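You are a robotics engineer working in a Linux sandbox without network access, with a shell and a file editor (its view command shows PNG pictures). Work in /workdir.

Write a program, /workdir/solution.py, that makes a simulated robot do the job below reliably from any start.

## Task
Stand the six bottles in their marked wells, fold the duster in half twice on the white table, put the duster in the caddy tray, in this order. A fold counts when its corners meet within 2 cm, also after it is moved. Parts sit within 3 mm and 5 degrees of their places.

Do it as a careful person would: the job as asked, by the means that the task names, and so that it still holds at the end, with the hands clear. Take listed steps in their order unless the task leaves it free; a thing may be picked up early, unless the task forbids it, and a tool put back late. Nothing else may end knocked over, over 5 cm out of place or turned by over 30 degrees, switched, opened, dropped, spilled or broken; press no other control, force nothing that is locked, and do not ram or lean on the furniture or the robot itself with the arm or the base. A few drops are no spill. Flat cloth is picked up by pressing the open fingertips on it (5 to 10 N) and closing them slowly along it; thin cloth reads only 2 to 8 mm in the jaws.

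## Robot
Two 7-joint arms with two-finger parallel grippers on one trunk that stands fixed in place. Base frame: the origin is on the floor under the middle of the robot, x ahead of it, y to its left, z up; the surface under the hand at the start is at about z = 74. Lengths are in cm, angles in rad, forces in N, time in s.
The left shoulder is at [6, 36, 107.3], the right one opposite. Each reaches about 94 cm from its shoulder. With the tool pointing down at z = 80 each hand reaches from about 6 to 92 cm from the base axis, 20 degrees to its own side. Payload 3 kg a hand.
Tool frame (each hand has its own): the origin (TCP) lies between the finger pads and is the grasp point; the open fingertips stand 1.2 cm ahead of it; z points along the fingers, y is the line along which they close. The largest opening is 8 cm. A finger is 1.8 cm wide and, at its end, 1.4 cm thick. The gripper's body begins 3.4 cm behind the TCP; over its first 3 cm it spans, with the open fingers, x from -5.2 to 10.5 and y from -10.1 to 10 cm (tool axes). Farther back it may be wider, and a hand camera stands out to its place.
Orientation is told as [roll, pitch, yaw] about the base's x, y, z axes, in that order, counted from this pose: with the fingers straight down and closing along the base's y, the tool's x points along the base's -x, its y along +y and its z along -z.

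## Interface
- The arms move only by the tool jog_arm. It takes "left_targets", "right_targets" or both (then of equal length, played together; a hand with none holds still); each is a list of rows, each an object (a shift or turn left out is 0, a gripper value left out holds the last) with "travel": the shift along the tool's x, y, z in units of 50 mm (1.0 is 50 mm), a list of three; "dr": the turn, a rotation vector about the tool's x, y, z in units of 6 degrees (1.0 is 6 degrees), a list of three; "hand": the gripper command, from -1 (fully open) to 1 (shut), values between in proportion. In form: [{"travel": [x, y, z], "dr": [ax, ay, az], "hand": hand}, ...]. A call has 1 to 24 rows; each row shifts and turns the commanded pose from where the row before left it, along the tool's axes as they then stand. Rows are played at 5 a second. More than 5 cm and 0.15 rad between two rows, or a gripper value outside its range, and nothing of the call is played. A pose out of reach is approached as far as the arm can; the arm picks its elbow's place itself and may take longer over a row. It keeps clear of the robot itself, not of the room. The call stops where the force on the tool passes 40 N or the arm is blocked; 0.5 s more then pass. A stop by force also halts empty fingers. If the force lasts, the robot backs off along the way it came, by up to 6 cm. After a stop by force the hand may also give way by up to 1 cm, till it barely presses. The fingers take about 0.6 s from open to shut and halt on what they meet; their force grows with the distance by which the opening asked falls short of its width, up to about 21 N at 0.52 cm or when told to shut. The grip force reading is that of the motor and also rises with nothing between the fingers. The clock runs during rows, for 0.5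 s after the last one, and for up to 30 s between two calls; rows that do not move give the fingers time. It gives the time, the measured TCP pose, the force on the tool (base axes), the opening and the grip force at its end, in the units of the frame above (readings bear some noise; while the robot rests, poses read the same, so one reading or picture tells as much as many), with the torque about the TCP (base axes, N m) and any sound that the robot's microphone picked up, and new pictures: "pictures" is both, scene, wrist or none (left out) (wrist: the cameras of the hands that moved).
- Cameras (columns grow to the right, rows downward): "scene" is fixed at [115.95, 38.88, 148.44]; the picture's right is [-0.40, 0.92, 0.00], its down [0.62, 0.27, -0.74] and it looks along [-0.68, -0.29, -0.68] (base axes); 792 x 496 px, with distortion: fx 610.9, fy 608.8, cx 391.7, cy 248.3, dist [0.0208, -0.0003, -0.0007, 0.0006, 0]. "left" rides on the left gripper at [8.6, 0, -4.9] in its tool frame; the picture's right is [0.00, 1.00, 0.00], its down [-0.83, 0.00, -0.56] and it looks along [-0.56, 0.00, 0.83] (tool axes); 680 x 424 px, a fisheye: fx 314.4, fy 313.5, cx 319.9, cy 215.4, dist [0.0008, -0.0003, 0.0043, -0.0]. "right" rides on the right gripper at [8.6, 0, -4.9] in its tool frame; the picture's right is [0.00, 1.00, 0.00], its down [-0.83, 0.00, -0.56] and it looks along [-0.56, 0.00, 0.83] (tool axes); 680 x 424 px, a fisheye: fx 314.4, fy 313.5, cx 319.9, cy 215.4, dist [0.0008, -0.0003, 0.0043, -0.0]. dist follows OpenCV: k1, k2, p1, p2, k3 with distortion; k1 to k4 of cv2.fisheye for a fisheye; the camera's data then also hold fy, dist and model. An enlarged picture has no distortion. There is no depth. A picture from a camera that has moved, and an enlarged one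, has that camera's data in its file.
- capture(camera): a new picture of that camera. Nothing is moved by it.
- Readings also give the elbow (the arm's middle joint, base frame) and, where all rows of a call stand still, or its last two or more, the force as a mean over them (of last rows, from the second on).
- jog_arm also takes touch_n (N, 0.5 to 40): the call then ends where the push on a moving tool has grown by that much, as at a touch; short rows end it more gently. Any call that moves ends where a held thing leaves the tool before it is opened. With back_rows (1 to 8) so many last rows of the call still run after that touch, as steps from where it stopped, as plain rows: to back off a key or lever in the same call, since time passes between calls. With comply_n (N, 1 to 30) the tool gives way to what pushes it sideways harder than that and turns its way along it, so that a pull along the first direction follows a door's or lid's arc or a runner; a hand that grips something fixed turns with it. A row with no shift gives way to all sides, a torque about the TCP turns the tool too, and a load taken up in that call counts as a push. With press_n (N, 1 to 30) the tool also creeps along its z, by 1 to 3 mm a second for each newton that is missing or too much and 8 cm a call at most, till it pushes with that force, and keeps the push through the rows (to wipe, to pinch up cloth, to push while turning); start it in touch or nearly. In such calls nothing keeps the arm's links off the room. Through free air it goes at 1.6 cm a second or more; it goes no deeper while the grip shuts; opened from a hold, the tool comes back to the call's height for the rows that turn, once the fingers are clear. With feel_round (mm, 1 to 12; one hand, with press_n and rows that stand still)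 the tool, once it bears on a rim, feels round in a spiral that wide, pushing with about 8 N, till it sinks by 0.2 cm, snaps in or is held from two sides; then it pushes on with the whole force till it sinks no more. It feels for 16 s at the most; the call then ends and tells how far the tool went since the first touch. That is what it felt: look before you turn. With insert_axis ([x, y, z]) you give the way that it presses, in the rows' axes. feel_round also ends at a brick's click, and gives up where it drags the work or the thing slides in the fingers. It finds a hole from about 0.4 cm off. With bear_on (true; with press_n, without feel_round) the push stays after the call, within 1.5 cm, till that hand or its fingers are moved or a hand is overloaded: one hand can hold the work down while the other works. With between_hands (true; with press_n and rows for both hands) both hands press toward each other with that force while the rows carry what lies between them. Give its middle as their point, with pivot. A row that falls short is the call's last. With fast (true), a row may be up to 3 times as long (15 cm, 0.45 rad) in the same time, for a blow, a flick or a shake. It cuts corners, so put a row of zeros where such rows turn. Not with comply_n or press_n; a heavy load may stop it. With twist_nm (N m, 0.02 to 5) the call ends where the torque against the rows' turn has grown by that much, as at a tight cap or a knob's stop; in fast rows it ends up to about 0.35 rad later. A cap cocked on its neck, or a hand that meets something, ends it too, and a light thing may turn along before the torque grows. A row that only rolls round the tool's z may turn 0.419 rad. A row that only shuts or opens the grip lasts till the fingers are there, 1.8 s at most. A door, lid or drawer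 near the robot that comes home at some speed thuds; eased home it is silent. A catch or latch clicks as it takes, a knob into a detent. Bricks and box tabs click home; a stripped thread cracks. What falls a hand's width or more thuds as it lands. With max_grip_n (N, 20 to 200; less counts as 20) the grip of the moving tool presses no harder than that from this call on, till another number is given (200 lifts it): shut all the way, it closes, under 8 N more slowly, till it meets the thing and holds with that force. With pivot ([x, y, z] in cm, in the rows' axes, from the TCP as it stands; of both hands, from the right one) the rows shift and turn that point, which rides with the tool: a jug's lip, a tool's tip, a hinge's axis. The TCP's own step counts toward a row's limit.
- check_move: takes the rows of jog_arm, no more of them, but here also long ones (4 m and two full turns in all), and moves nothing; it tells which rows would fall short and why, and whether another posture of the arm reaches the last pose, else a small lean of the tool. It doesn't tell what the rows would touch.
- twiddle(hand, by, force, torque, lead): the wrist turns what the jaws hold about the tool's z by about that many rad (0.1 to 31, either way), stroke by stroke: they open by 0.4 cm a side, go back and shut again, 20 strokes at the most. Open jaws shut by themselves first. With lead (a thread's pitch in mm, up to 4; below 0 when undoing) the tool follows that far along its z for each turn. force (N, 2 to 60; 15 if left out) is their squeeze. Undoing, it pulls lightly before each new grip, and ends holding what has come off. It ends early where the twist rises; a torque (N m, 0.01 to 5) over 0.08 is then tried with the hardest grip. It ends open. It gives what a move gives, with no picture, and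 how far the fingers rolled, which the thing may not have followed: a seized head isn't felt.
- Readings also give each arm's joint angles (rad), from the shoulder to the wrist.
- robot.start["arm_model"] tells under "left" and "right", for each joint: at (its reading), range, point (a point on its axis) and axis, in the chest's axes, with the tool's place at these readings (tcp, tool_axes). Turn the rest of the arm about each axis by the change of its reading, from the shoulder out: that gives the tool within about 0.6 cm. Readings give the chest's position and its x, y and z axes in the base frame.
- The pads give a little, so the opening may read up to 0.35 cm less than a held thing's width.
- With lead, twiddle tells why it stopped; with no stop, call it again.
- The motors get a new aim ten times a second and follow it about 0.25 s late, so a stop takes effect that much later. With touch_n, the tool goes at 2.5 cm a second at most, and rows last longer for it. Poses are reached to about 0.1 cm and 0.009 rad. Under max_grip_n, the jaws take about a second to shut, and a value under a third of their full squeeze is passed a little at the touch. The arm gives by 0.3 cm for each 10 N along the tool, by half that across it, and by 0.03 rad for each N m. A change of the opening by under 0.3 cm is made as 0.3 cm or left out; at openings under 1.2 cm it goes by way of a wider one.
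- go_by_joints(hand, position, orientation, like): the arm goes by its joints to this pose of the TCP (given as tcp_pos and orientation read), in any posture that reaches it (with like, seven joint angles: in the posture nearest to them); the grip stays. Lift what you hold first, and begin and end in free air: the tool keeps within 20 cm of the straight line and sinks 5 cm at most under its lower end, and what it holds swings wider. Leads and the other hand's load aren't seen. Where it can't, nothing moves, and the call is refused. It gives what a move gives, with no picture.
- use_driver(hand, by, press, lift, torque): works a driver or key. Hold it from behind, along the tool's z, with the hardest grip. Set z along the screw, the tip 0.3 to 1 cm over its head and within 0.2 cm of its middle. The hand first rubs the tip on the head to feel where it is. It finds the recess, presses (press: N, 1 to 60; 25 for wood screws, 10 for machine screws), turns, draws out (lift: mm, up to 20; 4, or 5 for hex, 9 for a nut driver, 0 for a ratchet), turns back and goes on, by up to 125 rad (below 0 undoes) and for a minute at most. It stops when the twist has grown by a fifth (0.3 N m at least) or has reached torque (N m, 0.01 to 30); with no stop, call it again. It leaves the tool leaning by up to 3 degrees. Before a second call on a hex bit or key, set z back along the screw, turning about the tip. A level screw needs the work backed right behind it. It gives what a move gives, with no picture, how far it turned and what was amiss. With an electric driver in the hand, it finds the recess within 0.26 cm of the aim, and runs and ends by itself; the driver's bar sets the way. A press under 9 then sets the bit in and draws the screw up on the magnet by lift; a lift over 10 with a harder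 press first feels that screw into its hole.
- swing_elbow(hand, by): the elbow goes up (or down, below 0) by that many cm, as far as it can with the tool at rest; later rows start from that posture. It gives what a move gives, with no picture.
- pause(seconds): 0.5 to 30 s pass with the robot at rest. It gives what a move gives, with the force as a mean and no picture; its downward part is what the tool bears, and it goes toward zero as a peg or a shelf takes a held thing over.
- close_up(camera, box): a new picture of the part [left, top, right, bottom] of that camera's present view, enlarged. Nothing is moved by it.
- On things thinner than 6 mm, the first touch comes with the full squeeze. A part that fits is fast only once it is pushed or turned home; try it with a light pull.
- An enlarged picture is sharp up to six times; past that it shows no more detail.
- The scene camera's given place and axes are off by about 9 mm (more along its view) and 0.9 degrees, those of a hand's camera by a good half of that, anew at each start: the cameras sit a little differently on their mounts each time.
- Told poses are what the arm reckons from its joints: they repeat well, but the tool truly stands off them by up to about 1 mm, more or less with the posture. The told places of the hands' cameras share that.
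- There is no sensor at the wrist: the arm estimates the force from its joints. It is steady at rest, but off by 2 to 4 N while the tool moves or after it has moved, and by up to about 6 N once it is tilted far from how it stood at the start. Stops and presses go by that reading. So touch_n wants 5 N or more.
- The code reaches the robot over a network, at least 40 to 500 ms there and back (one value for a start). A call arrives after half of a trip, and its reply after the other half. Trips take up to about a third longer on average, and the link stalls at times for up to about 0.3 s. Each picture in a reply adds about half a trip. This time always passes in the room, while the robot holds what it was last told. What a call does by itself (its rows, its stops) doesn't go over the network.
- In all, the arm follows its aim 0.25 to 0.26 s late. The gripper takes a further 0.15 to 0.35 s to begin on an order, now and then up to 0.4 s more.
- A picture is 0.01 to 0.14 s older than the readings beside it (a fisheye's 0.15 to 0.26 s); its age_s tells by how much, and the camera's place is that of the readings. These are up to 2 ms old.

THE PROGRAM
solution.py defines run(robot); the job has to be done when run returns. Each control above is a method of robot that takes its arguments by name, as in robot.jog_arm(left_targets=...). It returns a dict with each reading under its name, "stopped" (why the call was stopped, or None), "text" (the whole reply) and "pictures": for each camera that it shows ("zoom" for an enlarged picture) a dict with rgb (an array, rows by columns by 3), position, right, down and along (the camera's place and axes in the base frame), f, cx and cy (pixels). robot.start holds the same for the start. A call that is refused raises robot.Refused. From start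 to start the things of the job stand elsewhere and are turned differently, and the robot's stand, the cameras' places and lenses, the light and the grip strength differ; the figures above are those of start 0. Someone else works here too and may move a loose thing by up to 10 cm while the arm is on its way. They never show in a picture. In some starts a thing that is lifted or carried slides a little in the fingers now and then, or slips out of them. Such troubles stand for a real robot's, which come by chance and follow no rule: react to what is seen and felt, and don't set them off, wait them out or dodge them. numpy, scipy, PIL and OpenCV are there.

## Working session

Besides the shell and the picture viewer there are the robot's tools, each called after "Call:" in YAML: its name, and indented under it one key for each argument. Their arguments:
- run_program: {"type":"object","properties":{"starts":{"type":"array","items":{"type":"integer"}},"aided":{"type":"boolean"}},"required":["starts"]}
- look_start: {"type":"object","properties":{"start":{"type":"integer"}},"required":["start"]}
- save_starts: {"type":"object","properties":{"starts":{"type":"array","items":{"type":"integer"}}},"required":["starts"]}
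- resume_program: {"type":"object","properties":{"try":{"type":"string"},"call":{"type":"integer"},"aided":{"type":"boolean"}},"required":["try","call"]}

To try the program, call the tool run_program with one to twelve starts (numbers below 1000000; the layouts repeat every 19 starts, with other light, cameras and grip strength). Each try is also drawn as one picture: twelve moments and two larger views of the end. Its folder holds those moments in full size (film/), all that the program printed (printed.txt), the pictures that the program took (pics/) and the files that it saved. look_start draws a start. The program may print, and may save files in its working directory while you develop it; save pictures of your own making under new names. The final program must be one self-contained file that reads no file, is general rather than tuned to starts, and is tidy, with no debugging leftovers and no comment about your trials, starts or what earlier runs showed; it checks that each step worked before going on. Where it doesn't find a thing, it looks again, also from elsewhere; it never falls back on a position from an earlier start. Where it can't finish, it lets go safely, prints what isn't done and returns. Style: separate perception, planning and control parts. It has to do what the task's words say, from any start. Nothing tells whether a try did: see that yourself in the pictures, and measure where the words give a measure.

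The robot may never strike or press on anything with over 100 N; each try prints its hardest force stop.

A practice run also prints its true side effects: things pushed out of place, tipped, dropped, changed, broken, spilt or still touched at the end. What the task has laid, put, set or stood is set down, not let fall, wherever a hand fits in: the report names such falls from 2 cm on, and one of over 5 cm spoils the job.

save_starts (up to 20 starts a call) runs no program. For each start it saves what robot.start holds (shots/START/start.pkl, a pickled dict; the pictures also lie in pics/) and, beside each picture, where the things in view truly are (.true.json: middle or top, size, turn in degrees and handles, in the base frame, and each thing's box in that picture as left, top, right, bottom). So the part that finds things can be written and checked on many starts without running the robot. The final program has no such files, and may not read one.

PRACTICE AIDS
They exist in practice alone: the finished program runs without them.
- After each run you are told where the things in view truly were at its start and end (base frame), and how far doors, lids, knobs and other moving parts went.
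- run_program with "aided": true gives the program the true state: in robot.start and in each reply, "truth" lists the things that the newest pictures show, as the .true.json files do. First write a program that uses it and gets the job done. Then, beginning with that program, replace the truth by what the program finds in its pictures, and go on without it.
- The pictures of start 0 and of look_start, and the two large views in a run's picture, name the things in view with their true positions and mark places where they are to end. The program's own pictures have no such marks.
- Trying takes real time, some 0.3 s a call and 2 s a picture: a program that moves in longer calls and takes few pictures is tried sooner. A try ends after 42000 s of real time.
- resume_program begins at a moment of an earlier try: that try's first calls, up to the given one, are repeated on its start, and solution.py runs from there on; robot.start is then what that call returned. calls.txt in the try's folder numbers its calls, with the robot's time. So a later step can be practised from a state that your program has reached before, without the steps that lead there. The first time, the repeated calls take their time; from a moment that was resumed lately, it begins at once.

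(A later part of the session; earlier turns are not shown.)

View /workdir/tmp/a.png

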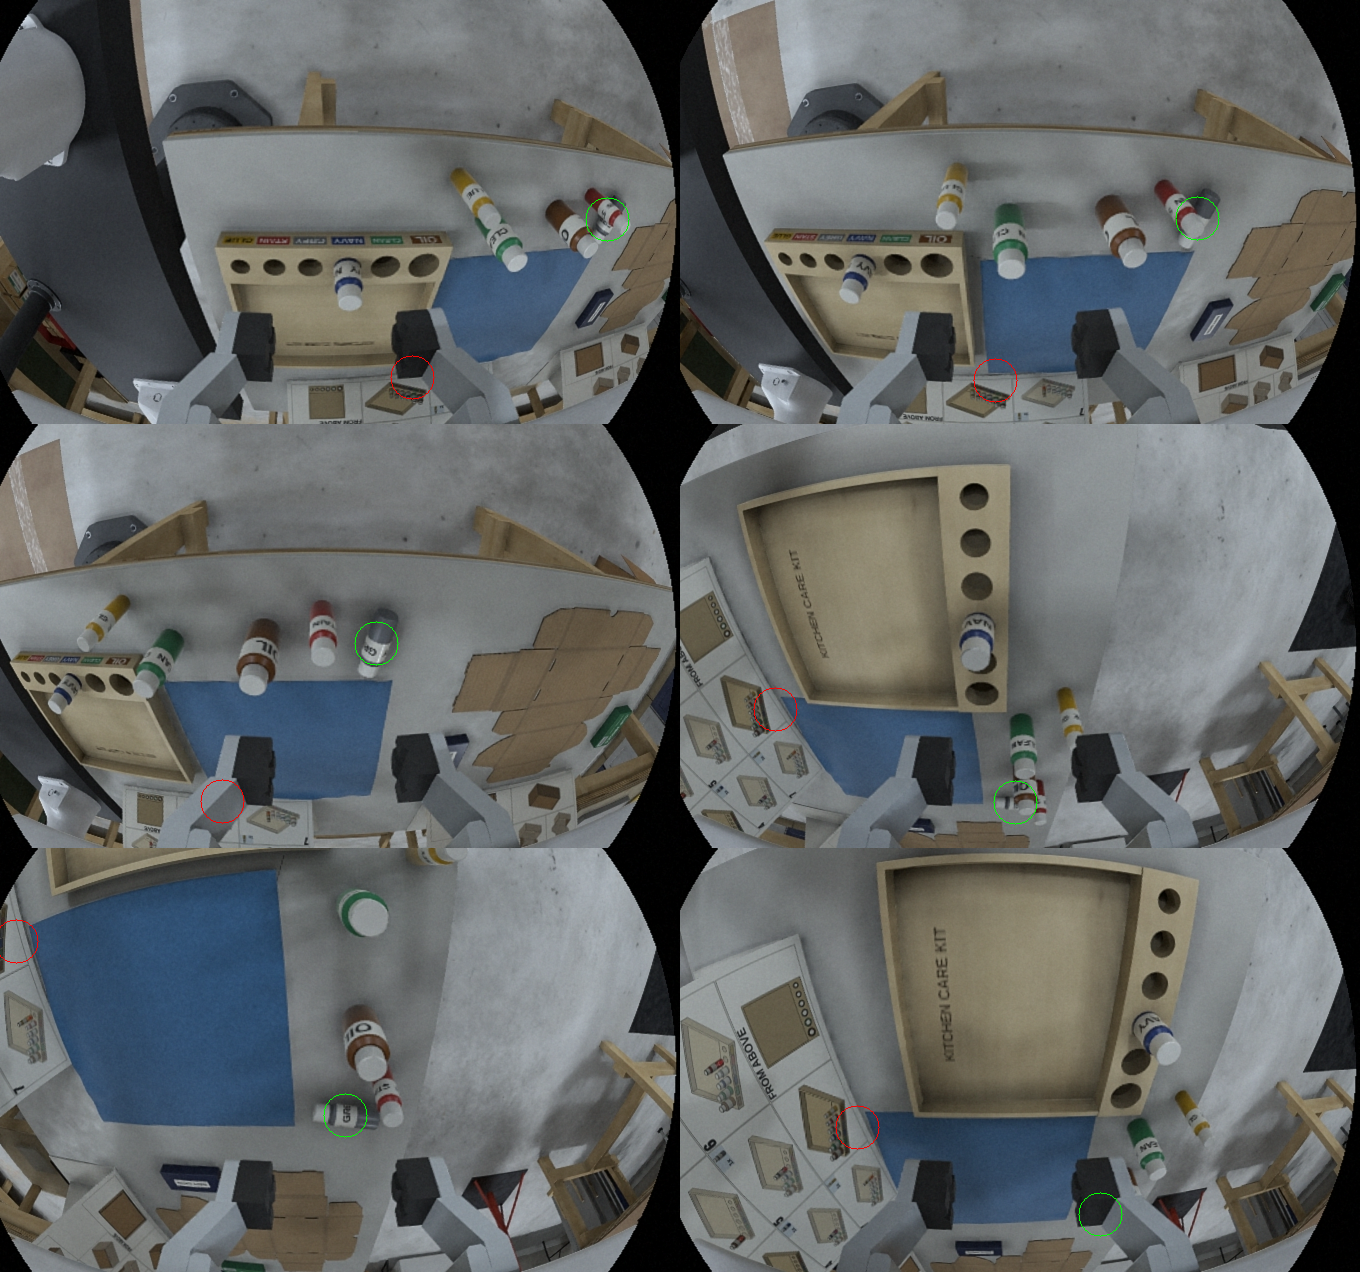

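```bash
cd /workdir && ls && ls src && cat src/a_head.py && cat src/b_see.py
```

```text
__pycache__
dev
pics
runs
shots
solution.py
src
start0
tmp
a_head.py
b_see.py
build.sh
c_plan.py
d_ctl.py
e1.py
e2.py
e3.py
e4.py
ed.py
p0.py
t0.py
t1.py
t10.py
t11.py
t12.py
t13.py
t14.py
t15.py
t16.py
t17.py
t18.py
t19.py
t2.py
t20.py
t21.py
t22.py
t23.py
t24.py
t25.py
t3.py
t4.py
t5.py
t6.py
t7.py
t8.py
t9.py
v1
v2
v3
v4
v5
v6
x1.py
x2.py
x3.py
x4.py
x5.py
x6.py
x7.py
x_restore.py
z_debug.py
"""Stand six bottles in a caddy, fold a duster twice and lay it in the caddy's tray.

The left hand seats the bottles. Both hands make the first fold and lay the strip so that
one end overhangs the table's left edge; there the left hand can clamp all layers, for the
second fold and again for the way into the tray. All looking is done with the left hand's
camera, whose mounting is first calibrated on the caddy's wells.

Lengths are in cm and angles in rad, in the robot's base frame.
"""
import contextlib
import itertools
import math
from collections import namedtuple

import cv2
import numpy as np
from scipy.optimize import least_squares
from scipy.spatial import KDTree
from scipy.spatial.transform import Rotation

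# ======================================================================================
# The things and the hand
# ======================================================================================

NOMINAL_TABLE = 74.0
PLYWOOD_DEPTH = 1.9  # of the middle of the brown band in the table's side

# Each bottle has a well of its own width, marked with its name and colour.
Kind = namedtuple("Kind", "name radius height hue well_offset")
KINDS = (
    Kind("oil", 1.80, 8.6, 24, 10.2),
    Kind("cleaner", 1.60, 8.6, 142, 5.6),
    Kind("navy paint", 1.45, 7.6, 228, 1.3),
    Kind("grey paint", 1.30, 7.6, None, -2.8),
    Kind("stain", 1.20, 8.1, 0, -6.8),
    Kind("glue", 1.05, 8.6, 44, -10.7),
)
TALLEST = max(kind.height for kind in KINDS)
# How far below a bottle's top its bands end.
CAP, SHOULDER, LABEL_TOP, LABEL_FOOT = 1.6, 2.0, 2.4, 4.85

CADDY_HALF = np.array([13.2, 13.3])
CADDY_HEIGHT, CADDY_FLOOR = 3.0, 0.6
WELL_ROW, WELL_PLAY, WELL_DEPTH = 10.5, 0.06, CADDY_HEIGHT - CADDY_FLOOR
TRAY_MIDDLE, TRAY_HALF = -2.4, np.array([12.4, 10.0])

DUSTER_SIDE, DUSTER_HUE = 29.7, 210

SIDES = {"left": 1, "right": -1}
FINGERTIP = 1.2
CAMERA_PLACE, CAMERA_PITCH = np.array([8.6, 0.0, -4.9]), 0.594

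# ======================================================================================
# Geometry
# ======================================================================================

AHEAD, LEFT, UP = np.eye(3)
QUARTER = math.pi / 2
FINGERS_DOWN = np.diag([-1.0, 1.0, -1.0])

Pose = namedtuple("Pose", "place axes")
Bottle = namedtuple("Bottle", "kind top axis")  # the axis points from the foot to the top


def length(vector):
    return np.linalg.norm(vector, axis=-1)


def unit(vector):
    return vector / np.maximum(length(vector), 1e-9)[..., None]


def ramp(value, low, high):
    return np.clip((value - low) / (high - low), 0, 1)


def turn(rotation_vector):
    return Rotation.from_rotvec(rotation_vector).as_matrix()


def step_between(pose, other):
    """The shift and the rotation vector, in the first pose's axes, that lead to the other pose."""
    return ((other.place - pose.place) @ pose.axes,
            Rotation.from_matrix(pose.axes.T @ other.axes).as_rotvec())


def frame(axis, side):
    """Axes whose first is this one and whose second lies toward side."""
    third = unit(np.cross(axis, side))
    return np.stack([axis, np.cross(third, axis), third], -1)


def righting(axis):
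    """The smallest rotation that makes an axis point up."""
    return turn(unit(np.cross(axis, UP)) * math.acos(np.clip(axis[2], -1, 1)))


def heading(vector):
    return math.atan2(vector[1], vector[0])


def direction(angle):
    return np.stack([np.cos(angle), np.sin(angle), 0 * angle], -1)


def span(middle, reach, step):
    return middle + np.arange(-reach, reach, step)


def circle(count):
    return direction(np.arange(count) * 2 * math.pi / count)


def at_height(points, z):
    flat = np.asarray(points, float)[..., :2]
    return np.concatenate([flat, np.full_like(flat[..., :1], z)], -1)


def grid(xs, ys, z):
    return at_height(np.stack(np.meshgrid(xs, ys, indexing="ij"), -1), z)


def hand_axes(yaw=0.0, lean=0.0, toward=0.0):
    """Fingers down, turned by yaw, then leaned so that they point toward a heading."""
    return turn(lean * direction(toward - QUARTER)) @ turn(yaw * UP) @ FINGERS_DOWN


def shifted(pose, shift):
    return Pose(pose.place + shift, pose.axes)


def cap_radius(kind):
    return min(1.2, kind.radius - 0.2)


def foot_of(bottle):
    return bottle.top - bottle.kind.height * bottle.axis


def middle_of(bottle):
    return bottle.top - bottle.kind.height / 2 * bottle.axis


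def standing(kind, foot):
    return Bottle(kind, foot + kind.height * UP, UP)


def lying(kind, middle, floor, axis):
    return Bottle(kind, at_height(middle, floor + kind.radius) + kind.height / 2 * axis, axis)


def is_on_cap(kind, gap):
    """Whether fingers with this gap hold a bottle's cap rather than its body."""
    return gap < kind.radius + cap_radius(kind) - 0.1


def has_fallen(bottle):
    return bottle.axis[2] < 0.9


def carried(bottle, pose, to):
    """Where a bottle gets to when the hand that holds it goes to another pose."""
    rotation = to.axes @ pose.axes.T
    return Bottle(bottle.kind, to.place + rotation @ (bottle.top - pose.place),
                  rotation @ bottle.axis)


class Caddy(namedtuple("Caddy", "x y yaw rim")):
    """A tray with a row of wells in a bar along its left side."""

    def point(self, along, across):
        """A point at the rim's height; the wells lie toward positive across."""
        return np.array([self.x, self.y, self.rim]) + turn(self.yaw * UP) @ [along, across, 0]

    def moved(self, shift):
        return self._replace(x=self.x + shift[0], y=self.y + shift[1])

    def local(self, points):
        return ((points - self.point(0, 0)) @ turn(self.yaw * UP))[..., :2]

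    def well(self, kind):
        return self.point(kind.well_offset, WELL_ROW)

    def seated(self, kind):
        return standing(kind, self.well(kind) - WELL_DEPTH * UP)

    def in_tray(self, points, within=0.0):
        return (abs(self.local(points) - [0, TRAY_MIDDLE]) < TRAY_HALF + within).all(-1)

    def floor_at(self, points):
        """The height of the table, the tray or the rim beneath points."""
        covered = (abs(self.local(points)) <= CADDY_HALF).all(-1)
        return self.rim - np.select([self.in_tray(points), covered], [WELL_DEPTH, 0], CADDY_HEIGHT)


# ======================================================================================
# Perception
# ======================================================================================

class Camera:
    """The geometry of a fisheye picture; mount is the camera's shift and turn on the hand."""

    def __init__(self, picture, mount):
        axes = np.array([picture[key] for key in ("right", "down", "along")], float).T
        axes = Rotation.from_matrix(axes).as_matrix()
        self.place = np.array(picture["position"], float) + axes @ mount[:3]
        self.axes = axes @ turn(mount[3:])
        self.focal = np.array([picture["f"], picture["fy"]])
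        self.centre = np.array([picture["cx"], picture["cy"]])
        self.bend = np.r_[picture["dist"][3::-1], 1.0]

    def project(self, points):
        local = (points - self.place) @ self.axes
        aside = np.maximum(length(local[..., :2]), 1e-9)
        angle = np.arctan2(aside, local[..., 2])
        scale = angle * np.polyval(self.bend, angle ** 2) / aside
        return local[..., :2] * scale[..., None] * self.focal + self.centre

    def on_plane(self, pixels, z):
        flat = (pixels - self.centre) / self.focal
        bent = angle = length(flat)[..., None]
        for _ in range(6):
            angle = bent / np.polyval(self.bend, angle ** 2)
        rays = np.concatenate([unit(flat) * np.sin(angle), np.cos(angle)], -1) @ self.axes.T
        return self.place + rays * (z - self.place[2]) / rays[..., 2:]


class View(Camera):
    """A picture with its colours balanced so that the table is about (1, 1, 1)."""

    def __init__(self, picture, mount):
        super().__init__(picture, mount)
        self.picture = picture
        rgb = cv2.GaussianBlur(picture["rgb"].astype(np.float32), (0, 0), 0.7) + 1
        neutral = rgb[(rgb.min(-1) > 0.82 * rgb.max(-1)) & (rgb.min(-1) > 70)]
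        white = np.median(neutral, axis=0) if len(neutral) > 500 else np.full(3, 160)
        self.rgb = rgb / white.astype(np.float32)
        self.hue, self.saturation, self.value = cv2.split(cv2.cvtColor(self.rgb, cv2.COLOR_RGB2HSV))
        self.red, _, blue = cv2.split(self.rgb)
        self.pale = self.rgb.min(-1)
        self.brown = (self.red - blue) / (self.red + blue)

    def read(self, image, points):
        return read_pixels(image, self.project(points))

    def hue_error(self, hue):
        return abs((self.hue - hue + 180) % 360 - 180)


def read_pixels(image, pixels):
    """Values at a two-dimensional array of pixels; NaN outside the picture."""
    pixels = pixels.astype(np.float32)
    return cv2.remap(image, pixels[..., 0], pixels[..., 1], cv2.INTER_LINEAR,
                     borderValue=(np.nan,) * 4)


def find_steps(image, pixels, normals, reach):
    """The shift along each normal to the strongest step up in brightness, and its strength."""
    shifts = np.arange(-reach - 1.5, reach + 1.6, 0.5)
    values = read_pixels(image, pixels[:, None] + normals[:, None] * shifts[:, None])
    level = (values[:, 4:] + values[:, :-4]).max(1, keepdims=True)
    rise = np.nan_to_num((values[:, 4:] - values[:, :-4]) / level)
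    best = 1 + rise[:, 1:-1].argmax(1)
    before, peak, after = (rise[np.arange(len(best)), best + i] for i in (-1, 0, 1))
    between = (before - after) / np.minimum(before - 2 * peak + after, -1e-6)
    strength = peak * ((peak >= before) & (peak >= after))
    return shifts[2 + best] + 0.25 * np.clip(between, -2, 2), strength


def fit_edges(view, image, model, guess, spread, reaches):
    """Fit a model's parameters, which may stray from the guess by about spread, to a picture.

    The model gives points on edges, the edges' directions and their brighter sides.
    Returns the parameters and which of the points were seen where they belong.
    """
    guess, spread = np.array(guess, float), np.array(spread, float)
    fit = guess.copy()
    for reach in reaches:
        points, along, bright = model(fit)
        pixels = view.project(points)
        normals = unit(view.project(points + 0.01 * along) - pixels)[:, ::-1] * [1, -1]

        def moved_by(other):
            return ((view.project(other) - pixels) * normals).sum(-1)

        normals *= np.sign(moved_by(points + 0.01 * bright))[:, None]
        shifts, strength = find_steps(image, pixels, normals, reach)
        slope = np.stack([1e3 * moved_by(model(fit + 1e-3 * nudge)[0])
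                          for nudge in np.diag(spread)], -1)
        trust = (strength > 0.03) * np.minimum(strength / 0.1, 1)
        step = np.zeros(len(fit))
        for scale in (reach, reach / 2, 0.7, 0.5, 0.5):
            weighted = slope.T * trust / (1 + ((shifts - slope @ step) / scale) ** 2) ** 2
            step = np.linalg.solve(weighted @ slope + np.eye(len(fit)),
                                   weighted @ shifts + (guess - fit) / spread)
        fit += step * spread
    return fit, (trust > 0) & (abs(shifts - slope @ step) < 0.8)


def well_rims(centres, kinds):
    out = circle(40)
    points = [centre + (kind.radius + WELL_PLAY) * out for centre, kind in zip(centres, kinds)]
    out = np.tile(out, (len(kinds), 1))
    return np.vstack(points), np.cross(UP, out), out


def fit_well(view, kind, guess):
    """The middle of a well's rim near the guess, or None."""
    fit, seen = fit_edges(view, view.red, lambda xy: well_rims([np.r_[xy, guess[2]]], [kind]),
                          guess[:2], [1, 1], (12, 8, 4, 2, 2))
    return np.r_[fit, guess[2]] if seen.mean() > 0.6 else None


def guess_caddies(view, rim, cell=0.25):
    """The few places and turns at which the caddy's wooden bar matches the picture best."""
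    middle, offsets = np.array([45.0, 10.0, 0.0]), span(0, 45, cell)
    wood = (ramp(view.brown, 0.05, 0.15) * np.minimum(view.red, 1.3)).astype(np.float32)
    top = np.nan_to_num(view.read(wood, middle + grid(offsets, offsets, rim)))
    xs, ys = np.arange(-15, 15.01, cell), np.arange(-3, 5.3, cell)
    x, y, _ = grid(xs, ys, 0).transpose(2, 0, 1)
    bar = ((abs(x) < CADDY_HALF[0]) & (y < CADDY_HALF[1] - WELL_ROW)).astype(np.float32)
    for kind in KINDS:
        bar[np.hypot(x - kind.well_offset, y) < kind.radius] = 0.3
    scores, guesses = [], []
    for degrees in range(0, 360, 3):
        warp = cv2.getRotationMatrix2D((len(offsets) / 2,) * 2, -degrees, 1)
        turned = cv2.warpAffine(top, warp, top.shape)
        match = cv2.matchTemplate(turned, bar - bar.mean(), cv2.TM_CCORR)
        _, score, _, (column, row) = cv2.minMaxLoc(match)
        yaw = math.radians(degrees)
        offset = [offsets[row] - xs[0], offsets[column] - ys[0] - WELL_ROW, 0]
        scores.append(score)
        guesses.append(Caddy(*(middle + turn(yaw * UP) @ offset)[:2], yaw, rim))
    scores = np.array(scores)
    peaks = (scores >= np.roll(scores, 1)) & (scores >= np.roll(scores, -1))
    return [guesses[i] for i in np.argsort(-scores * peaks)[:6]]


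def find_caddy(view, rim, empty):
    """The caddy, found by its bar and the rims of the empty wells, or None."""
    def rims(fit):
        return well_rims([Caddy(*fit).well(kind) for kind in empty], empty)

    fits = [fit_edges(view, view.red, rims, guess, [1, 1, 0.1, 0.5], (7, 4, 2, 2))
            for guess in guess_caddies(view, rim)]
    fit, seen = max(fits, key=lambda pair: pair[1].mean())
    return Caddy(*fit) if seen.mean() > 0.7 else None


def calibrate(pictures, caddy):
    """The camera's mounting and the caddy that best explain the wells in several pictures."""
    def sightings_in(picture):
        view = View(picture, mount)
        rough = find_caddy(view, caddy.rim, KINDS)
        if rough is None or length(rough.point(0, 0) - caddy.point(0, 0)) > 2.5:
            return []
        wells = [(kind, fit_well(view, kind, rough.well(kind))) for kind in KINDS]
        return [(kind, view.project(well)) for kind, well in wells if well is not None]

    def misfit(fit):
        guess, errors = Caddy(*fit[6:]), [fit[:3] / 0.4, fit[3:6] / 0.007]
        for picture, seen in sightings:
            kinds, pixels = zip(*seen)
            spots = Camera(picture, fit[:6]).on_plane(np.array(pixels), guess.rim)
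            errors.append((spots - [guess.well(kind) for kind in kinds]).ravel() / 0.03)
        return np.concatenate(errors)

    mount = np.zeros(6)
    sightings = [(picture, sightings_in(picture)) for picture in pictures]
    sightings = [(picture, seen) for picture, seen in sightings if len(seen) >= 4]
    if len(sightings) < len(pictures) - 1:
        return None
    result = least_squares(misfit, np.r_[mount, caddy], loss="soft_l1", x_scale="jac")
    return (result.x[:6], Caddy(*result.x[6:])) if np.std(result.fun) < 1.5 else None


def find_table_edge(view, table, inside):
    """The y of the table's left edge, from its plywood side seen from outside, or None."""
    ys = np.arange(inside, view.place[1] - 2, 0.05)
    if len(ys) < 40:
        return None
    points = grid(span(view.place[0], 15, 0.25), ys, table - PLYWOOD_DEPTH)
    brown = np.median(np.nan_to_num(view.read(view.brown, points)), 0)
    ridge = brown[12:-12] - np.maximum(brown[:-24], brown[24:])
    return ys[12 + ridge.argmax()] if ridge.max() > 0.04 else None


def bottle_colours(view, kind):
    """Four maps: paleness, being white, having this bottle's colour, and having a tint of it."""
    if kind.hue is None:
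        coloured = tinted = ramp(view.saturation, 0.3, 0.2)
    else:
        hued = ramp(view.hue_error(kind.hue), 14, 7)
        coloured, tinted = (hued * ramp(view.saturation, low, 2.3 * low) for low in (0.15, 0.07))
    white = ramp(view.saturation, 0.35, 0.2)
    return np.dstack([view.pale, white, coloured, tinted]).astype(np.float32)


def bottle_likeness(view, colours, kind, tops, axis, top_in_view=True):
    """How well a bottle with its top at each of these points would match, from 0 to 1."""
    def band(depth, radius, angles):
        front = view.place - tops
        front = unit(front - (front @ axis)[:, None] * axis)[:, None]
        angles = np.array(angles)[:, None]
        out = np.cos(angles) * front + np.sin(angles) * np.cross(axis, front)
        return np.nan_to_num(view.read(colours, tops[:, None] - depth * axis + radius * out))

    def contrast(white, dark, glossy=False):
        step = ramp(1 - dark[..., 0] / np.maximum(white[..., 0], 0.3), 0.05, 0.3)
        return (step * white[..., 1] * dark[..., 3 if glossy else 2]).mean(1)

    if len(tops) > 30000:
        return np.concatenate([bottle_likeness(view, colours, kind, part, axis, top_in_view)
                               for part in np.array_split(tops, 2)])
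    likeness = np.zeros(len(tops))
    cap, neck = cap_radius(kind), (kind.radius + cap_radius(kind)) / 2 + 0.1
    hopeful = contrast(band(0.8, cap, [0]), band(SHOULDER - 0.1, neck, [0])) > 0.1
    if hopeful.any():
        tops, angles = tops[hopeful], [-0.8, -0.3, 0.3, 0.8]
        shoulder = band(SHOULDER - 0.1, neck, angles)
        body = band(LABEL_FOOT + 0.6, kind.radius, [-0.6, -0.2, 0.2, 0.6])
        steps = [contrast(band(LABEL_FOOT - 0.45, kind.radius, angles), body, glossy=True),
                 contrast(band(LABEL_TOP + 0.45, kind.radius, angles), shoulder),
                 contrast(band(1.0, cap, angles), shoulder)]
        if top_in_view:
            steps.append(contrast(band(0.0, 0.5, [0, 1.6, 3.1, 4.7]), shoulder))
        likeness[hopeful] = np.sqrt(np.prod(steps, 0))
    return likeness


def bottle_rings(view, bottle):
    """The near halves of the three sharp edges that run round a bottle."""
    kind, top, axis = bottle
    front = view.place - top
    front = unit(front - (front @ axis) * axis)
    angles = np.linspace(-1.15, 1.15, 21)[:, None]
    out = np.cos(angles) * front + np.sin(angles) * np.cross(axis, front)
    points = [top - LABEL_FOOT * axis + kind.radius * out,
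              top - LABEL_TOP * axis + kind.radius * out,
              top - CAP * axis + cap_radius(kind) * out]
    bright = [axis + 0 * out, -axis + 0 * out, axis - out]
    return np.vstack(points), np.tile(np.cross(axis, out), (3, 1)), np.vstack(bright)


def fit_bottle(view, bottle, shifts, turns=(), reaches=(5, 3, 2, 2)):
    """A bottle fitted to a picture within these shifts and turns, and the share of it seen."""
    freedom = np.array([[*shift, 0, 0, 0] for shift in shifts] + [[0, 0, 0, *by] for by in turns])

    def placed(fit):
        shift, by = np.split(fit @ freedom, 2)
        axis = turn(by) @ bottle.axis
        return Bottle(bottle.kind, bottle.top + shift + SHOULDER * (axis - bottle.axis), axis)

    fit, seen = fit_edges(view, view.pale, lambda fit: bottle_rings(view, placed(fit)),
                          np.zeros(len(freedom)), np.ones(len(freedom)), reaches)
    return placed(fit), seen.mean()


def find_standing(views, kind, floor, xs, ys):
    """The bottle of this kind that stands within a region, or None."""
    tops = grid(xs, ys, floor + kind.height).reshape(-1, 3)
    total = sum(bottle_likeness(view, bottle_colours(view, kind), kind, tops, UP) for view in views)
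    found = []
    for _ in range(4):
        best = total.argmax()
        if total[best] < 0.4:
            break
        fits = [fit_bottle(view, Bottle(kind, tops[best], UP), [AHEAD, LEFT]) for view in views]
        bottle, seen = max(fits, key=lambda pair: pair[1])
        if seen > 0.6:
            found.append((total[best] * seen, bottle))
        total[length(tops - tops[best]) < 1.5] = 0
    return max(found, key=lambda pair: pair[0])[1] if found else None


def fit_in_views(views, bottle):
    """A roughly known bottle fitted to one view after the other; None if none bears it out."""
    best = 0
    for view in 2 * views:
        toward, right, up = frame(unit(bottle.top - view.place), bottle.axis).T
        _, nod, roll = frame(bottle.axis, toward).T
        fit, seen = fit_bottle(view, bottle, [0.1 * toward, 0.5 * right, 0.5 * up],
                               [0.15 * nod, 0.05 * roll], (6, 4, 2, 2))
        if seen > 0.6:
            bottle, best = fit, max(best, seen)
    return bottle if best > 0.7 else None


def body_votes(view, colours, kind, points):
    """How far each point shows a patch of the bottle's colour next to white; NaN if out of view."""
    pale = cv2.morphologyEx(view.pale, cv2.MORPH_CLOSE, np.ones((5, 5)))
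    white = cv2.dilate(colours[..., 0] * colours[..., 1], np.ones((21, 21)))
    body = (colours[..., 2] * ramp(view.value, 0.15, 0.25) * ramp(white, 0.6, 0.9)
            * ramp(1 - pale / np.maximum(white, 0.3), 0.1, 0.3))
    flank = points + kind.radius * unit(at_height(view.place - points, 0))
    return np.fmax(view.read(body, points), view.read(body, flank))


def find_astray(views, kind, xs, ys, zs):
    """The bottle of this kind in any attitude, by views from several places, or None."""
    region = np.vstack([grid(xs, ys, z) for z in zs])
    colours = [bottle_colours(view, kind) for view in views]
    votes = [body_votes(view, maps, kind, region) for view, maps in zip(views, colours)]
    votes = np.nansum(votes, 0) / (np.isfinite(votes).sum(0) + 1)
    bodies, depth = region.reshape(-1, 3)[np.argsort(-votes.ravel())[:10000]], LABEL_FOOT + 0.6
    axes = np.vstack([math.cos(rise) * circle(1 + int(32 * math.cos(rise))) + math.sin(rise) * UP
                      for rise in np.linspace(-0.5, 1, 13) * QUARTER])
    scores = np.array([sum(bottle_likeness(view, maps, kind, bodies + depth * axis, axis, False)
                           for view, maps in zip(views, colours)) for axis in axes])
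    for _ in range(6):
        if scores.max() < 1.05:
            break
        best_axis, best_body = np.unravel_index(scores.argmax(), scores.shape)
        alike = np.outer(axes @ axes[best_axis] > 0.8, length(bodies - bodies[best_body]) < 1.5)
        weights = np.maximum(scores - 0.75 * scores.max(), 0) * alike
        axis, body = unit(weights.sum(1) @ axes), np.average(bodies, 0, weights.sum(0))
        bottle = fit_in_views(views, Bottle(kind, body + depth * axis, axis))
        if bottle is not None:
            return bottle
        scores[alike] = 0
    return None


def settled(views, bottle, caddy):
    """A bottle made more exact, if it stands or lies flat on the table or the caddy."""
    kind, middle = bottle.kind, middle_of(bottle)
    floors = caddy.rim - np.array([CADDY_HEIGHT, WELL_DEPTH, 0])
    if not has_fallen(bottle):
        floor = floors[abs(floors - foot_of(bottle)[2]).argmin()]
        guess, turns = standing(kind, at_height(bottle.top - SHOULDER * bottle.axis, floor)), []
    else:
        floor = floors[abs(floors + kind.radius - middle[2]).argmin()]
        guess, turns = lying(kind, middle, floor, unit(at_height(bottle.axis, 0))), [0.1 * UP]
        if abs(bottle.axis[2]) > 0.17 or abs(middle[2] - floor - kind.radius) > 0.6:
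            return bottle
    fits = [fit_bottle(view, guess, [AHEAD, LEFT], turns, (8, 5, 3, 2, 2)) for view in views]
    fit, seen = max(fits, key=lambda pair: pair[1])
    return fit if seen > 0.6 else guess


def find_filled_caddy(view, caddy, kinds):
    """The caddy near where it was, found by the bottles that stand in its wells, or None."""
    x, y, _ = caddy.point(0, WELL_ROW)
    found = [find_standing([view], kind, caddy.rim - WELL_DEPTH, span(x, 24, 0.2), span(y, 14, 0.2))
             for kind in kinds]
    found = [bottle for bottle in found if bottle is not None]
    if len(found) < 2:
        return None

    def misfit(fit):
        return np.ravel([(Caddy(*fit, caddy.rim).well(kind) - top)[:2] for kind, top, _ in found])

    result = least_squares(misfit, caddy[:3])
    return Caddy(*result.x, caddy.rim) if abs(result.fun).max() < 0.4 else None


def find_held(view, expected, hand):
    """The bottle in the fingers, in which it may have slid or swung, or None."""
    def fitted(guess, sideways):
        return fit_bottle(view, guess, [sideways * across, guess.axis, 0.2 * closing],
                          [0.2 * closing, 0.05 * across], (10, 6, 4, 2, 2))

    kind, closing, guesses = expected.kind, hand.axes[:, 1], []
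    colours, across = bottle_colours(view, kind), np.cross(closing, expected.axis)
    slides = grid(np.arange(-1.0, 1.01, 0.1), np.arange(-1.2, 3.5, 0.1), 0).reshape(-1, 3)
    for swing in np.arange(-0.6, 0.61, 0.05):
        _, top, axis = carried(expected, hand, Pose(hand.place, turn(swing * closing) @ hand.axes))
        tops = top + slides @ [across, -axis, closing]
        scores = (bottle_likeness(view, colours, kind, tops, axis, top_in_view=False)
                  - abs(slides) @ [0.3, 0.02, 0] - 0.1 * abs(swing))
        guesses.append((scores.max(), Bottle(kind, tops[scores.argmax()], axis)))
    guesses = [expected] + [guess for _, guess in sorted(guesses, key=lambda pair: -pair[0])[:5]]
    fits = [fitted(guess, 0.04) for guess in guesses]
    bottle, seen = max(fits, key=lambda pair: pair[1] + 0.1 * (pair is fits[0]))
    if length(bottle.top - expected.top) > 1:
        for _ in range(2):
            bottle, seen = fitted(bottle, 0.4)
    return bottle if seen > 0.6 else None


class Cloth(namedtuple("Cloth", "points whole")):
    """The duster's outline on a level plane; whole tells that none of it is out of view."""

    def box(self):
        """The middle, yaw and size of the smallest rectangle round it."""
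        middle, size, degrees = cv2.minAreaRect(self.points[:, :2].astype(np.float32))
        return np.array(middle), math.radians((degrees + 45) % 90 - 45), np.array(size)

    def corners(self):
        """Far left, near left, near right and far right."""
        outward = direction(self.box()[1] + (0.5 + np.arange(4)) * QUARTER)
        return self.points[(self.points @ outward.T).argmax(0)]

    def area(self):
        return cv2.contourArea(self.points[:, :2].astype(np.float32))

    def sides(self):
        """The lengths of the left, near, right and far sides."""
        corners = self.corners()
        return length(corners - np.roll(corners, -1, 0))

    def middle(self):
        return self.corners().mean(0)

    def is_spread(self):
        """Whether it lies unfolded; a corner that is tucked under drops out when it is lifted."""
        size = self.box()[2]
        return size.min() > DUSTER_SIDE - 4 and self.area() > 0.8 * size.prod()

    def is_folded(self, along_x, along_y):
        """Whether it is a rectangle with about these shares of the duster's side."""
        sides = self.sides()
        wanted = (DUSTER_SIDE - 0.7) * np.array([along_x, along_y] * 2)
        filled = self.area() / np.sqrt(sides.prod())
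        return abs(sides - wanted).max() < 2.8 and abs(filled - 1) < 0.12

    def end(self, hand):
        """The middle of the folded duster's left or right end, or None."""
        x, y = self.points[:, 0], SIDES[hand] * self.points[:, 1]
        flanks = x[abs(y.max() - y - 4.5) < 1.5]
        near, far = (np.median(flanks[side * (flanks - flanks.mean()) >= 0]) for side in (-1, 1))
        tip = y[(abs(x - (near + far) / 2) < 2.5) & (y > y.max() - 3)]
        if not len(tip) or abs(far - near - DUSTER_SIDE / 2) > 1.8:
            return None
        return np.array([(near + far) / 2, SIDES[hand] * np.median(tip)])


def find_duster(view, z, cell=0.1):
    """The largest patch of the duster's blue as it would lie at this height, or None."""
    points = grid(np.arange(18, 105, cell), span(view.place[1], 45, cell), z)
    blue = ramp(view.hue_error(DUSTER_HUE), 16, 10) * ramp(view.saturation, 0.15, 0.5)
    blue = view.read(blue.astype(np.float32), points)
    mask = cv2.morphologyEx((blue > 0.55).astype(np.uint8), cv2.MORPH_OPEN, np.ones((5, 5)))
    outlines, _ = cv2.findContours(mask, cv2.RETR_EXTERNAL, cv2.CHAIN_APPROX_NONE)
    outline = max(outlines, key=cv2.contourArea, default=None)
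    if outline is None or cv2.contourArea(outline) * cell ** 2 < 40:
        return None
    columns, rows = outline[:, 0].T
    unseen = cv2.dilate(np.isnan(blue).astype(np.uint8), np.ones((7, 7)))
    return Cloth(points[rows, columns], not unseen[rows, columns].any())
```

```bash
cd /workdir && cat src/c_plan.py
```

```text
# ======================================================================================
# Planning
# ======================================================================================

GRIP_DEPTHS = (2.8, 2.45, 2.1)  # of the grasp point below a bottle's top; deeper is safer
SEAT_TILTS = (0.0, -0.15, -0.3)  # tilted back, the hand gets nearer to its shoulder
FALLEN_TILTS = np.arange(-6, 7) * 0.15
FINGER_ROOM = 0.7  # between an open finger and the bottle
OFF_TABLE = 3.5  # a bottle's height near the table's edge; it must not drag even if it slides
EDGE_ROOM = 20.0  # from that edge, so that a bottle that falls stays on the table

PINCH_SPAN, PINCH_OPENING, PINCH_FORCE = 10.0, 4.0, 7.0
OVERHANG = 2.15  # of the folded duster beyond the table's edge, where it can be clamped
CLAMP_ROOM = 0.45  # between the clamping fingertips and that edge

Grasp = namedtuple("Grasp", "cost pose opening")
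Stroke = namedtuple("Stroke", "cost tips shift rolls")


class Reach:
    """Tells how near an arm is to being stretched or doubled up in a pose."""

    def __init__(self, start, hand):
        model = start["arm_model"][hand]
        shoulder, elbow, wrist = np.array(model["point"], float)[[0, 3, 4]]
        self.shoulder = np.array(start["chest position"]) + shoulder
        self.longest = length(elbow - shoulder) + length(wrist - elbow)
        bend = (model["range"][3][1] - model["at"][3]) * np.array(model["axis"][3])
        self.shortest = length(elbow - shoulder + turn(bend) @ (wrist - elbow))
        to_tool = model["tcp"] - wrist
        self.to_tool = to_tool @ frame(np.array(model["tool_axes"][2]), to_tool)

    def wrist(self, pose):
        return pose.place - frame(pose.axes[:, 2], pose.place - self.shoulder) @ self.to_tool

    def strain(self, pose):
        """A cost that is zero in easy reach, also for the way up from the pose."""
        wrist = self.wrist(pose) - self.shoulder
        spare, slack = self.longest - length(wrist), length(wrist[:2]) - self.shortest
        return math.inf if spare < 0.3 else 4 * max(1.2 - spare, 0) + np.clip(1 - slack, 0, 5)


def viewpoint(eye, yaw, pitch=CAMERA_PITCH):
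    """The pose that puts the camera at eye, looking along yaw and pitch up from straight down."""
    axes = hand_axes(yaw, pitch - CAMERA_PITCH, yaw)
    return Pose(np.array(eye, float) - axes @ CAMERA_PLACE, axes)


def tilted_hand(place, yaw, tilt):
    """A pose in which the fingers close level and point ahead of straight down by tilt."""
    return Pose(place, hand_axes(yaw, tilt, yaw))


def above_floor(pose, floor):
    """The pose, raised if need be till the fingertips clear a height."""
    sag = FINGERTIP * -pose.axes[2, 2] + 0.9 * abs(pose.axes[2, 0])
    return shifted(pose, max(floor + sag - pose.place[2], 0) * UP)


def opening_for(kind, skew=0.0):
    return min(8, 2 * (kind.radius + FINGER_ROOM) / math.cos(skew) + 1.8 * abs(math.tan(skew)))


def closing_yaw(hand):
    return heading(hand.axes[:, 1]) - QUARTER


def placing(bottle, hand, goal, yaw):
    """The pose that brings a held bottle to a goal, with the hand at this yaw."""
    in_hand = frame(bottle.axis, hand.axes[:, 1]).T @ hand.axes
    axes = frame(goal.axis, direction(yaw + QUARTER)) @ in_hand
    return Pose(goal.top - carried(bottle, hand, Pose(np.zeros(3), axes)).top, axes)


def gripped(bottle, hand):
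    """A fallen bottle as the closing fingers turn and centre it."""
    closing = hand.axes[:, 1]
    axis = unit(bottle.axis - (bottle.axis @ closing) * closing)
    depth = (bottle.top - hand.place) @ bottle.axis
    grasped = bottle.top - depth * bottle.axis
    centred = grasped - ((grasped - hand.place) @ closing) * closing
    return Bottle(bottle.kind, centred + depth * axis, axis)


def surface_points(bottle):
    kind, top, axis = bottle
    out = circle(16) @ righting(axis)
    rings = [top - depth * axis + out * (cap_radius(kind) if depth < CAP else kind.radius)
             for depth in np.r_[0, 0.8, np.linspace(SHOULDER, kind.height, 9)]]
    return np.vstack([*rings, foot_of(bottle)])


def caddy_points(caddy):
    along, across = (np.linspace(-half, half, 45) for half in CADDY_HALF - 0.01)
    top = grid(along, across, 0).reshape(-1, 3) @ turn(caddy.yaw * UP).T + caddy.point(0, 0)
    top[:, 2] = caddy.floor_at(top)
    return np.vstack([top - depth * UP for depth in (0, 1, 2)])


def hand_clearance(pose, opening, points):
    """The least distance from these points to the fingers and the gripper's body."""
    local = (points - pose.place) @ pose.axes
    local[:, 1] = abs(local[:, 1])
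    pad = opening / 2
    boxes = (([-0.9, pad, -0.8], [0.9, pad + 1.5, FINGERTIP]),
             ([-1.1, pad, -3.4], [1.1, pad + 2.7, -0.8]),
             ([-5.2, 0, -25], [10.5, 10.1, -3.4]))
    return min(length(local - np.clip(local, low, high)).min(initial=9) for low, high in boxes)


class Planner:
    """Plans what the left hand does with one bottle among the others, the caddy and the table."""

    def __init__(self, reach, caddy, edge, others):
        self.reach, self.caddy, self.edge = reach, caddy, edge
        self.table = caddy.rim - CADDY_HEIGHT
        self.things = np.vstack([caddy_points(caddy), *map(surface_points, others)])
        top = grid(np.arange(15, 105, 0.7), edge - np.arange(0, 45, 0.7), self.table - 0.3)
        self.points = np.vstack([self.things, top.reshape(-1, 3)])

    def clearance(self, pose, opening, bottle=None):
        points = self.points if bottle is None else np.vstack([self.points, surface_points(bottle)])
        wrist = length(points - self.reach.wrist(pose)).min() - 7
        return min(wrist, hand_clearance(pose, opening, points[length(points - pose.place) < 20]))

    def cost(self, pose, opening, bottle=None):
        """Zero for a pose that is clear and in easy reach, infinite for one that won't do."""
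        strain = self.reach.strain(pose)
        room = self.clearance(pose, opening, bottle) if strain < math.inf else 0
        return strain + 4 * max(0.55 - room, 0) if room > 0.2 else math.inf

    def standing_ways(self, bottle):
        """Cost, depth, yaw and tilt of ways to take a bottle, and whether they can seat it."""
        kind, seats = bottle.kind, {}
        for depth, tilt in itertools.product(GRIP_DEPTHS, SEAT_TILTS):
            seat = tilted_hand(self.caddy.seated(kind).top - depth * UP, self.caddy.yaw, tilt)
            seats[depth, tilt] = (2 * (GRIP_DEPTHS[0] - depth) - 2 * tilt
                                  + self.cost(seat, opening_for(kind)))
        for (depth, tilt), cost in seats.items():
            for yaw in np.radians(np.arange(-120, 61, 15)):
                yield cost + 0.3 * abs(yaw), depth, yaw, tilt, True
        outward = heading(bottle.top - self.reach.shoulder)
        leans = [(yaw, 0.0) for yaw in np.radians(np.arange(-120, 61, 30))]
        for lean in (0.3, 0.45, 0.6, 0.75):
            leans += [(outward, lean), (outward - math.pi, -lean)]
        for depth, (yaw, tilt) in itertools.product(GRIP_DEPTHS, leans):
            cost = 3 + 3 * abs(tilt) + 0.3 * abs(yaw) + GRIP_DEPTHS[0] - depth
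            yield min(seats.values()) + cost, depth, yaw, tilt, False

    def standing_grasp(self, bottle):
        """The best grasp of a standing bottle, and whether it also serves to seat it."""
        best, seats_it = Grasp(math.inf, None, opening_for(bottle.kind)), False
        for cost, depth, yaw, tilt, direct in sorted(self.standing_ways(bottle)):
            if cost >= best.cost:
                break
            pose = tilted_hand(bottle.top - depth * UP, yaw, tilt)
            cost += self.cost(pose, best.opening, bottle)
            if cost < best.cost:
                best, seats_it = Grasp(cost, pose, best.opening), direct
        return best, seats_it

    def fallen_grasps(self, bottle):
        """Grasps of a fallen bottle, best first: from the cap's side it can be stood up at once."""
        kind, top, axis = bottle
        floor, grasps = self.caddy.floor_at(middle_of(bottle)) + 0.45, []
        depths = (GRIP_DEPTHS[0], kind.height / 2, kind.height - 1.8)
        for depth, skew, flip, tilt in itertools.product(
                depths, (0, 0.3, -0.3, 0.6, -0.6), (0, math.pi), FALLEN_TILTS):
            pose = tilted_hand(top - depth * axis, heading(-axis) + flip + skew, tilt)
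            pose, opening = above_floor(pose, floor), opening_for(kind, skew)
            handy = depth == GRIP_DEPTHS[0] and not flip and tilt > 0.25
            cost = self.cost(pose, opening, bottle) + 3 * abs(skew) + abs(tilt) + 1.5 * (not handy)
            if cost < math.inf:
                grasps.append(Grasp(cost, pose, opening))
        return sorted(grasps, key=lambda grasp: grasp.cost)

    def strokes(self, bottle):
        """Strokes of the fingertips that push or roll a fallen bottle toward open space."""
        caddy, middle, radius = self.caddy, middle_of(bottle), bottle.kind.radius
        home = caddy.point(0, TRAY_MIDDLE - 4) if caddy.in_tray(middle) else [72, self.edge - 9]
        homeward = heading(home[:2] - middle[:2])
        for veer, lift, aside, behind in itertools.product(
                (0, -1.2, 1.2), (0.9, 1.5 * radius), (0, 0.4, -0.4), (1.2, 1.8, 2.6, 3.4)):
            way = direction(homeward + veer)
            rear = ((middle - surface_points(bottle)) @ way).max()
            tips = middle - (rear + behind) * way + aside * np.cross(UP, way)
            if not veer or (middle + 12 * way)[1] < self.edge - 4:
                cost = 4 * abs(veer) + lift + abs(aside) + 0.1 * behind
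                tips = at_height(tips, caddy.floor_at(middle) + lift)
                yield Stroke(cost, tips, (behind + 4) * way, False)
        across = unit(np.cross(UP, bottle.axis))
        across *= math.copysign(1, across @ direction(homeward))
        if across @ direction(homeward) > 0.3:
            for behind in (0.7, 0.4, 0.1, -0.15):
                tips = middle - behind * across + (radius - 0.3) * UP
                yield Stroke(4.5 - behind, tips, (1.8 + 2 * behind) * across, True)

    def nudges(self, bottle):
        """The poses in which the shut fingers begin and end such strokes, the best first."""
        ways = itertools.product(self.strokes(bottle), range(4), FALLEN_TILTS)
        for stroke, quarters, tilt in sorted(ways, key=lambda way: way[0].cost + abs(way[2])):
            if stroke.rolls and tilt and quarters % 2 == 0:
                continue
            axes = tilted_hand(stroke.tips, heading(stroke.shift) + quarters * QUARTER, tilt).axes
            begin = above_floor(Pose(stroke.tips - FINGERTIP * axes[:, 2], axes), stroke.tips[2])
            poses = [shifted(begin, share * stroke.shift) for share in np.linspace(0, 1, 8)]
            if (self.cost(begin, 0, None if stroke.rolls else bottle) < 3
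                    and all(self.cost(pose, 0) < 3 for pose in poses)):
                yield begin, poses[-1]

    def way_inward(self, bottle, hand):
        """A clear, level shift that takes a held bottle in from the table's edge."""
        things, points = KDTree(self.things), surface_points(bottle) + OFF_TABLE * UP
        hand, opening = shifted(hand, OFF_TABLE * UP), 2 * bottle.kind.radius
        room = min(1.2, things.query(points)[0].min() - 0.05)
        (x, y, _), shifts = middle_of(bottle), [np.zeros(3)]
        for way in direction(np.radians(np.arange(-160, -19, 10))):
            for shift in np.arange(1, 22)[:, None] * way:
                if (not min(x, self.caddy.x) <= x + shift[0] <= max(x, 85)
                        or things.query(points + shift)[0].min() < room
                        or self.cost(shifted(hand, shift), opening) > 3 + self.reach.strain(hand)):
                    break
                shifts.append(shift)
        return min(shifts, key=lambda shift: max(y + shift[1] - self.edge + EDGE_ROOM, 0)
                   + 0.25 * length(shift) + 0.1 * shift[0])

    def free_spots(self):
        """The best few spots to set a bottle down, each with its cost and how crowded it is."""
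        ys = self.edge - np.array([6.5, 8.5])
        spots = grid(np.arange(36, 79, 2), ys, self.table).reshape(-1, 3)
        crowding = 13 - length(spots[:, None, :2] - self.things[:, :2]).min(1, initial=13)
        costs = 0.15 * crowding + 0.02 * abs(spots[:, 0] - 68) + 0.1 * (ys[0] - spots[:, 1])
        return [(spots[i], costs[i], crowding[i]) for i in costs.argsort()[:6]]

    def setting_aside(self, bottle, hand):
        """The cost of the best way to set a held bottle down, its goal and the hand's yaw."""
        kind, options = bottle.kind, []
        leaned = abs(bottle.axis[2]) > 0.01 and has_fallen(bottle)
        yaws = ((closing_yaw(hand), 9 * has_fallen(bottle)), (QUARTER, 0.5), (-QUARTER, 0.5))
        for spot, spot_cost, crowding in self.free_spots():
            goals = [(standing(kind, spot), yaw, 3 * leaned + cost) for yaw, cost in yaws]
            for side, yaw in itertools.product((1, -1), (QUARTER, -QUARTER)):
                flat = lying(kind, spot - 1.5 * LEFT, self.table, side * LEFT)
                goals.append((flat, yaw, 2 + 2 * crowding))
            for goal, yaw, cost in goals:
                pose = placing(bottle, hand, goal, yaw)
                awkward = pose.axes[2, 2] > -0.2 or pose.axes[1, 2] > 0.4
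                cost += spot_cost + min(self.cost(pose, opening_for(kind)), 20) + 40 * awkward
                options.append((cost, goal, yaw))
        return min(options, key=lambda option: option[0])


def pinch_poses(middle, yaw, z, pitch=0.0):
    """Both hands on a line across the duster, their wrists leaning apart."""
    return {hand: Pose(at_height(middle, z) + side * PINCH_SPAN * direction(yaw + QUARTER),
                       turn(-pitch * LEFT) @ hand_axes(yaw - QUARTER, 0.2, yaw - side * QUARTER))
            for hand, side in SIDES.items()}


def first_fold_path(edge, table):
    """Lifted by its middle line, the duster hangs doubled; this trails it flat toward the robot."""
    y = edge + OVERHANG - DUSTER_SIDE / 2
    stations = ((75.5, 18, 0.35), (74.5, 16, 0.35), (67.5, 11, 0.3), (59.5, 4, 0.2), (58, 2.8, 0.2))
    return [pinch_poses([x, y], 0.0, table + height, pitch) for x, height, pitch in stations]


def fingertips_at(x, y, z, lean=0.0, yaw=0.0):
    """The pose with the fingertips at a point, leaning in over the table's left edge."""
    axes = hand_axes(yaw, lean, yaw - QUARTER)
    return Pose(np.array([x, y, z]) - FINGERTIP * axes[:, 2], axes)


def tray_path(caddy, table):
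    """Trailed over the table and the rim, the hanging layers are combed flat before they land."""
    stations = ((36, 17), (33, 14), (20, 7.5), (8, 7), (-2, 6), (-4.5, 3.3))
    yaw = caddy.yaw + QUARTER
    return [fingertips_at(*caddy.point(ahead, TRAY_MIDDLE)[:2], table + height, 0.3, yaw)
            for ahead, height in stations]
```

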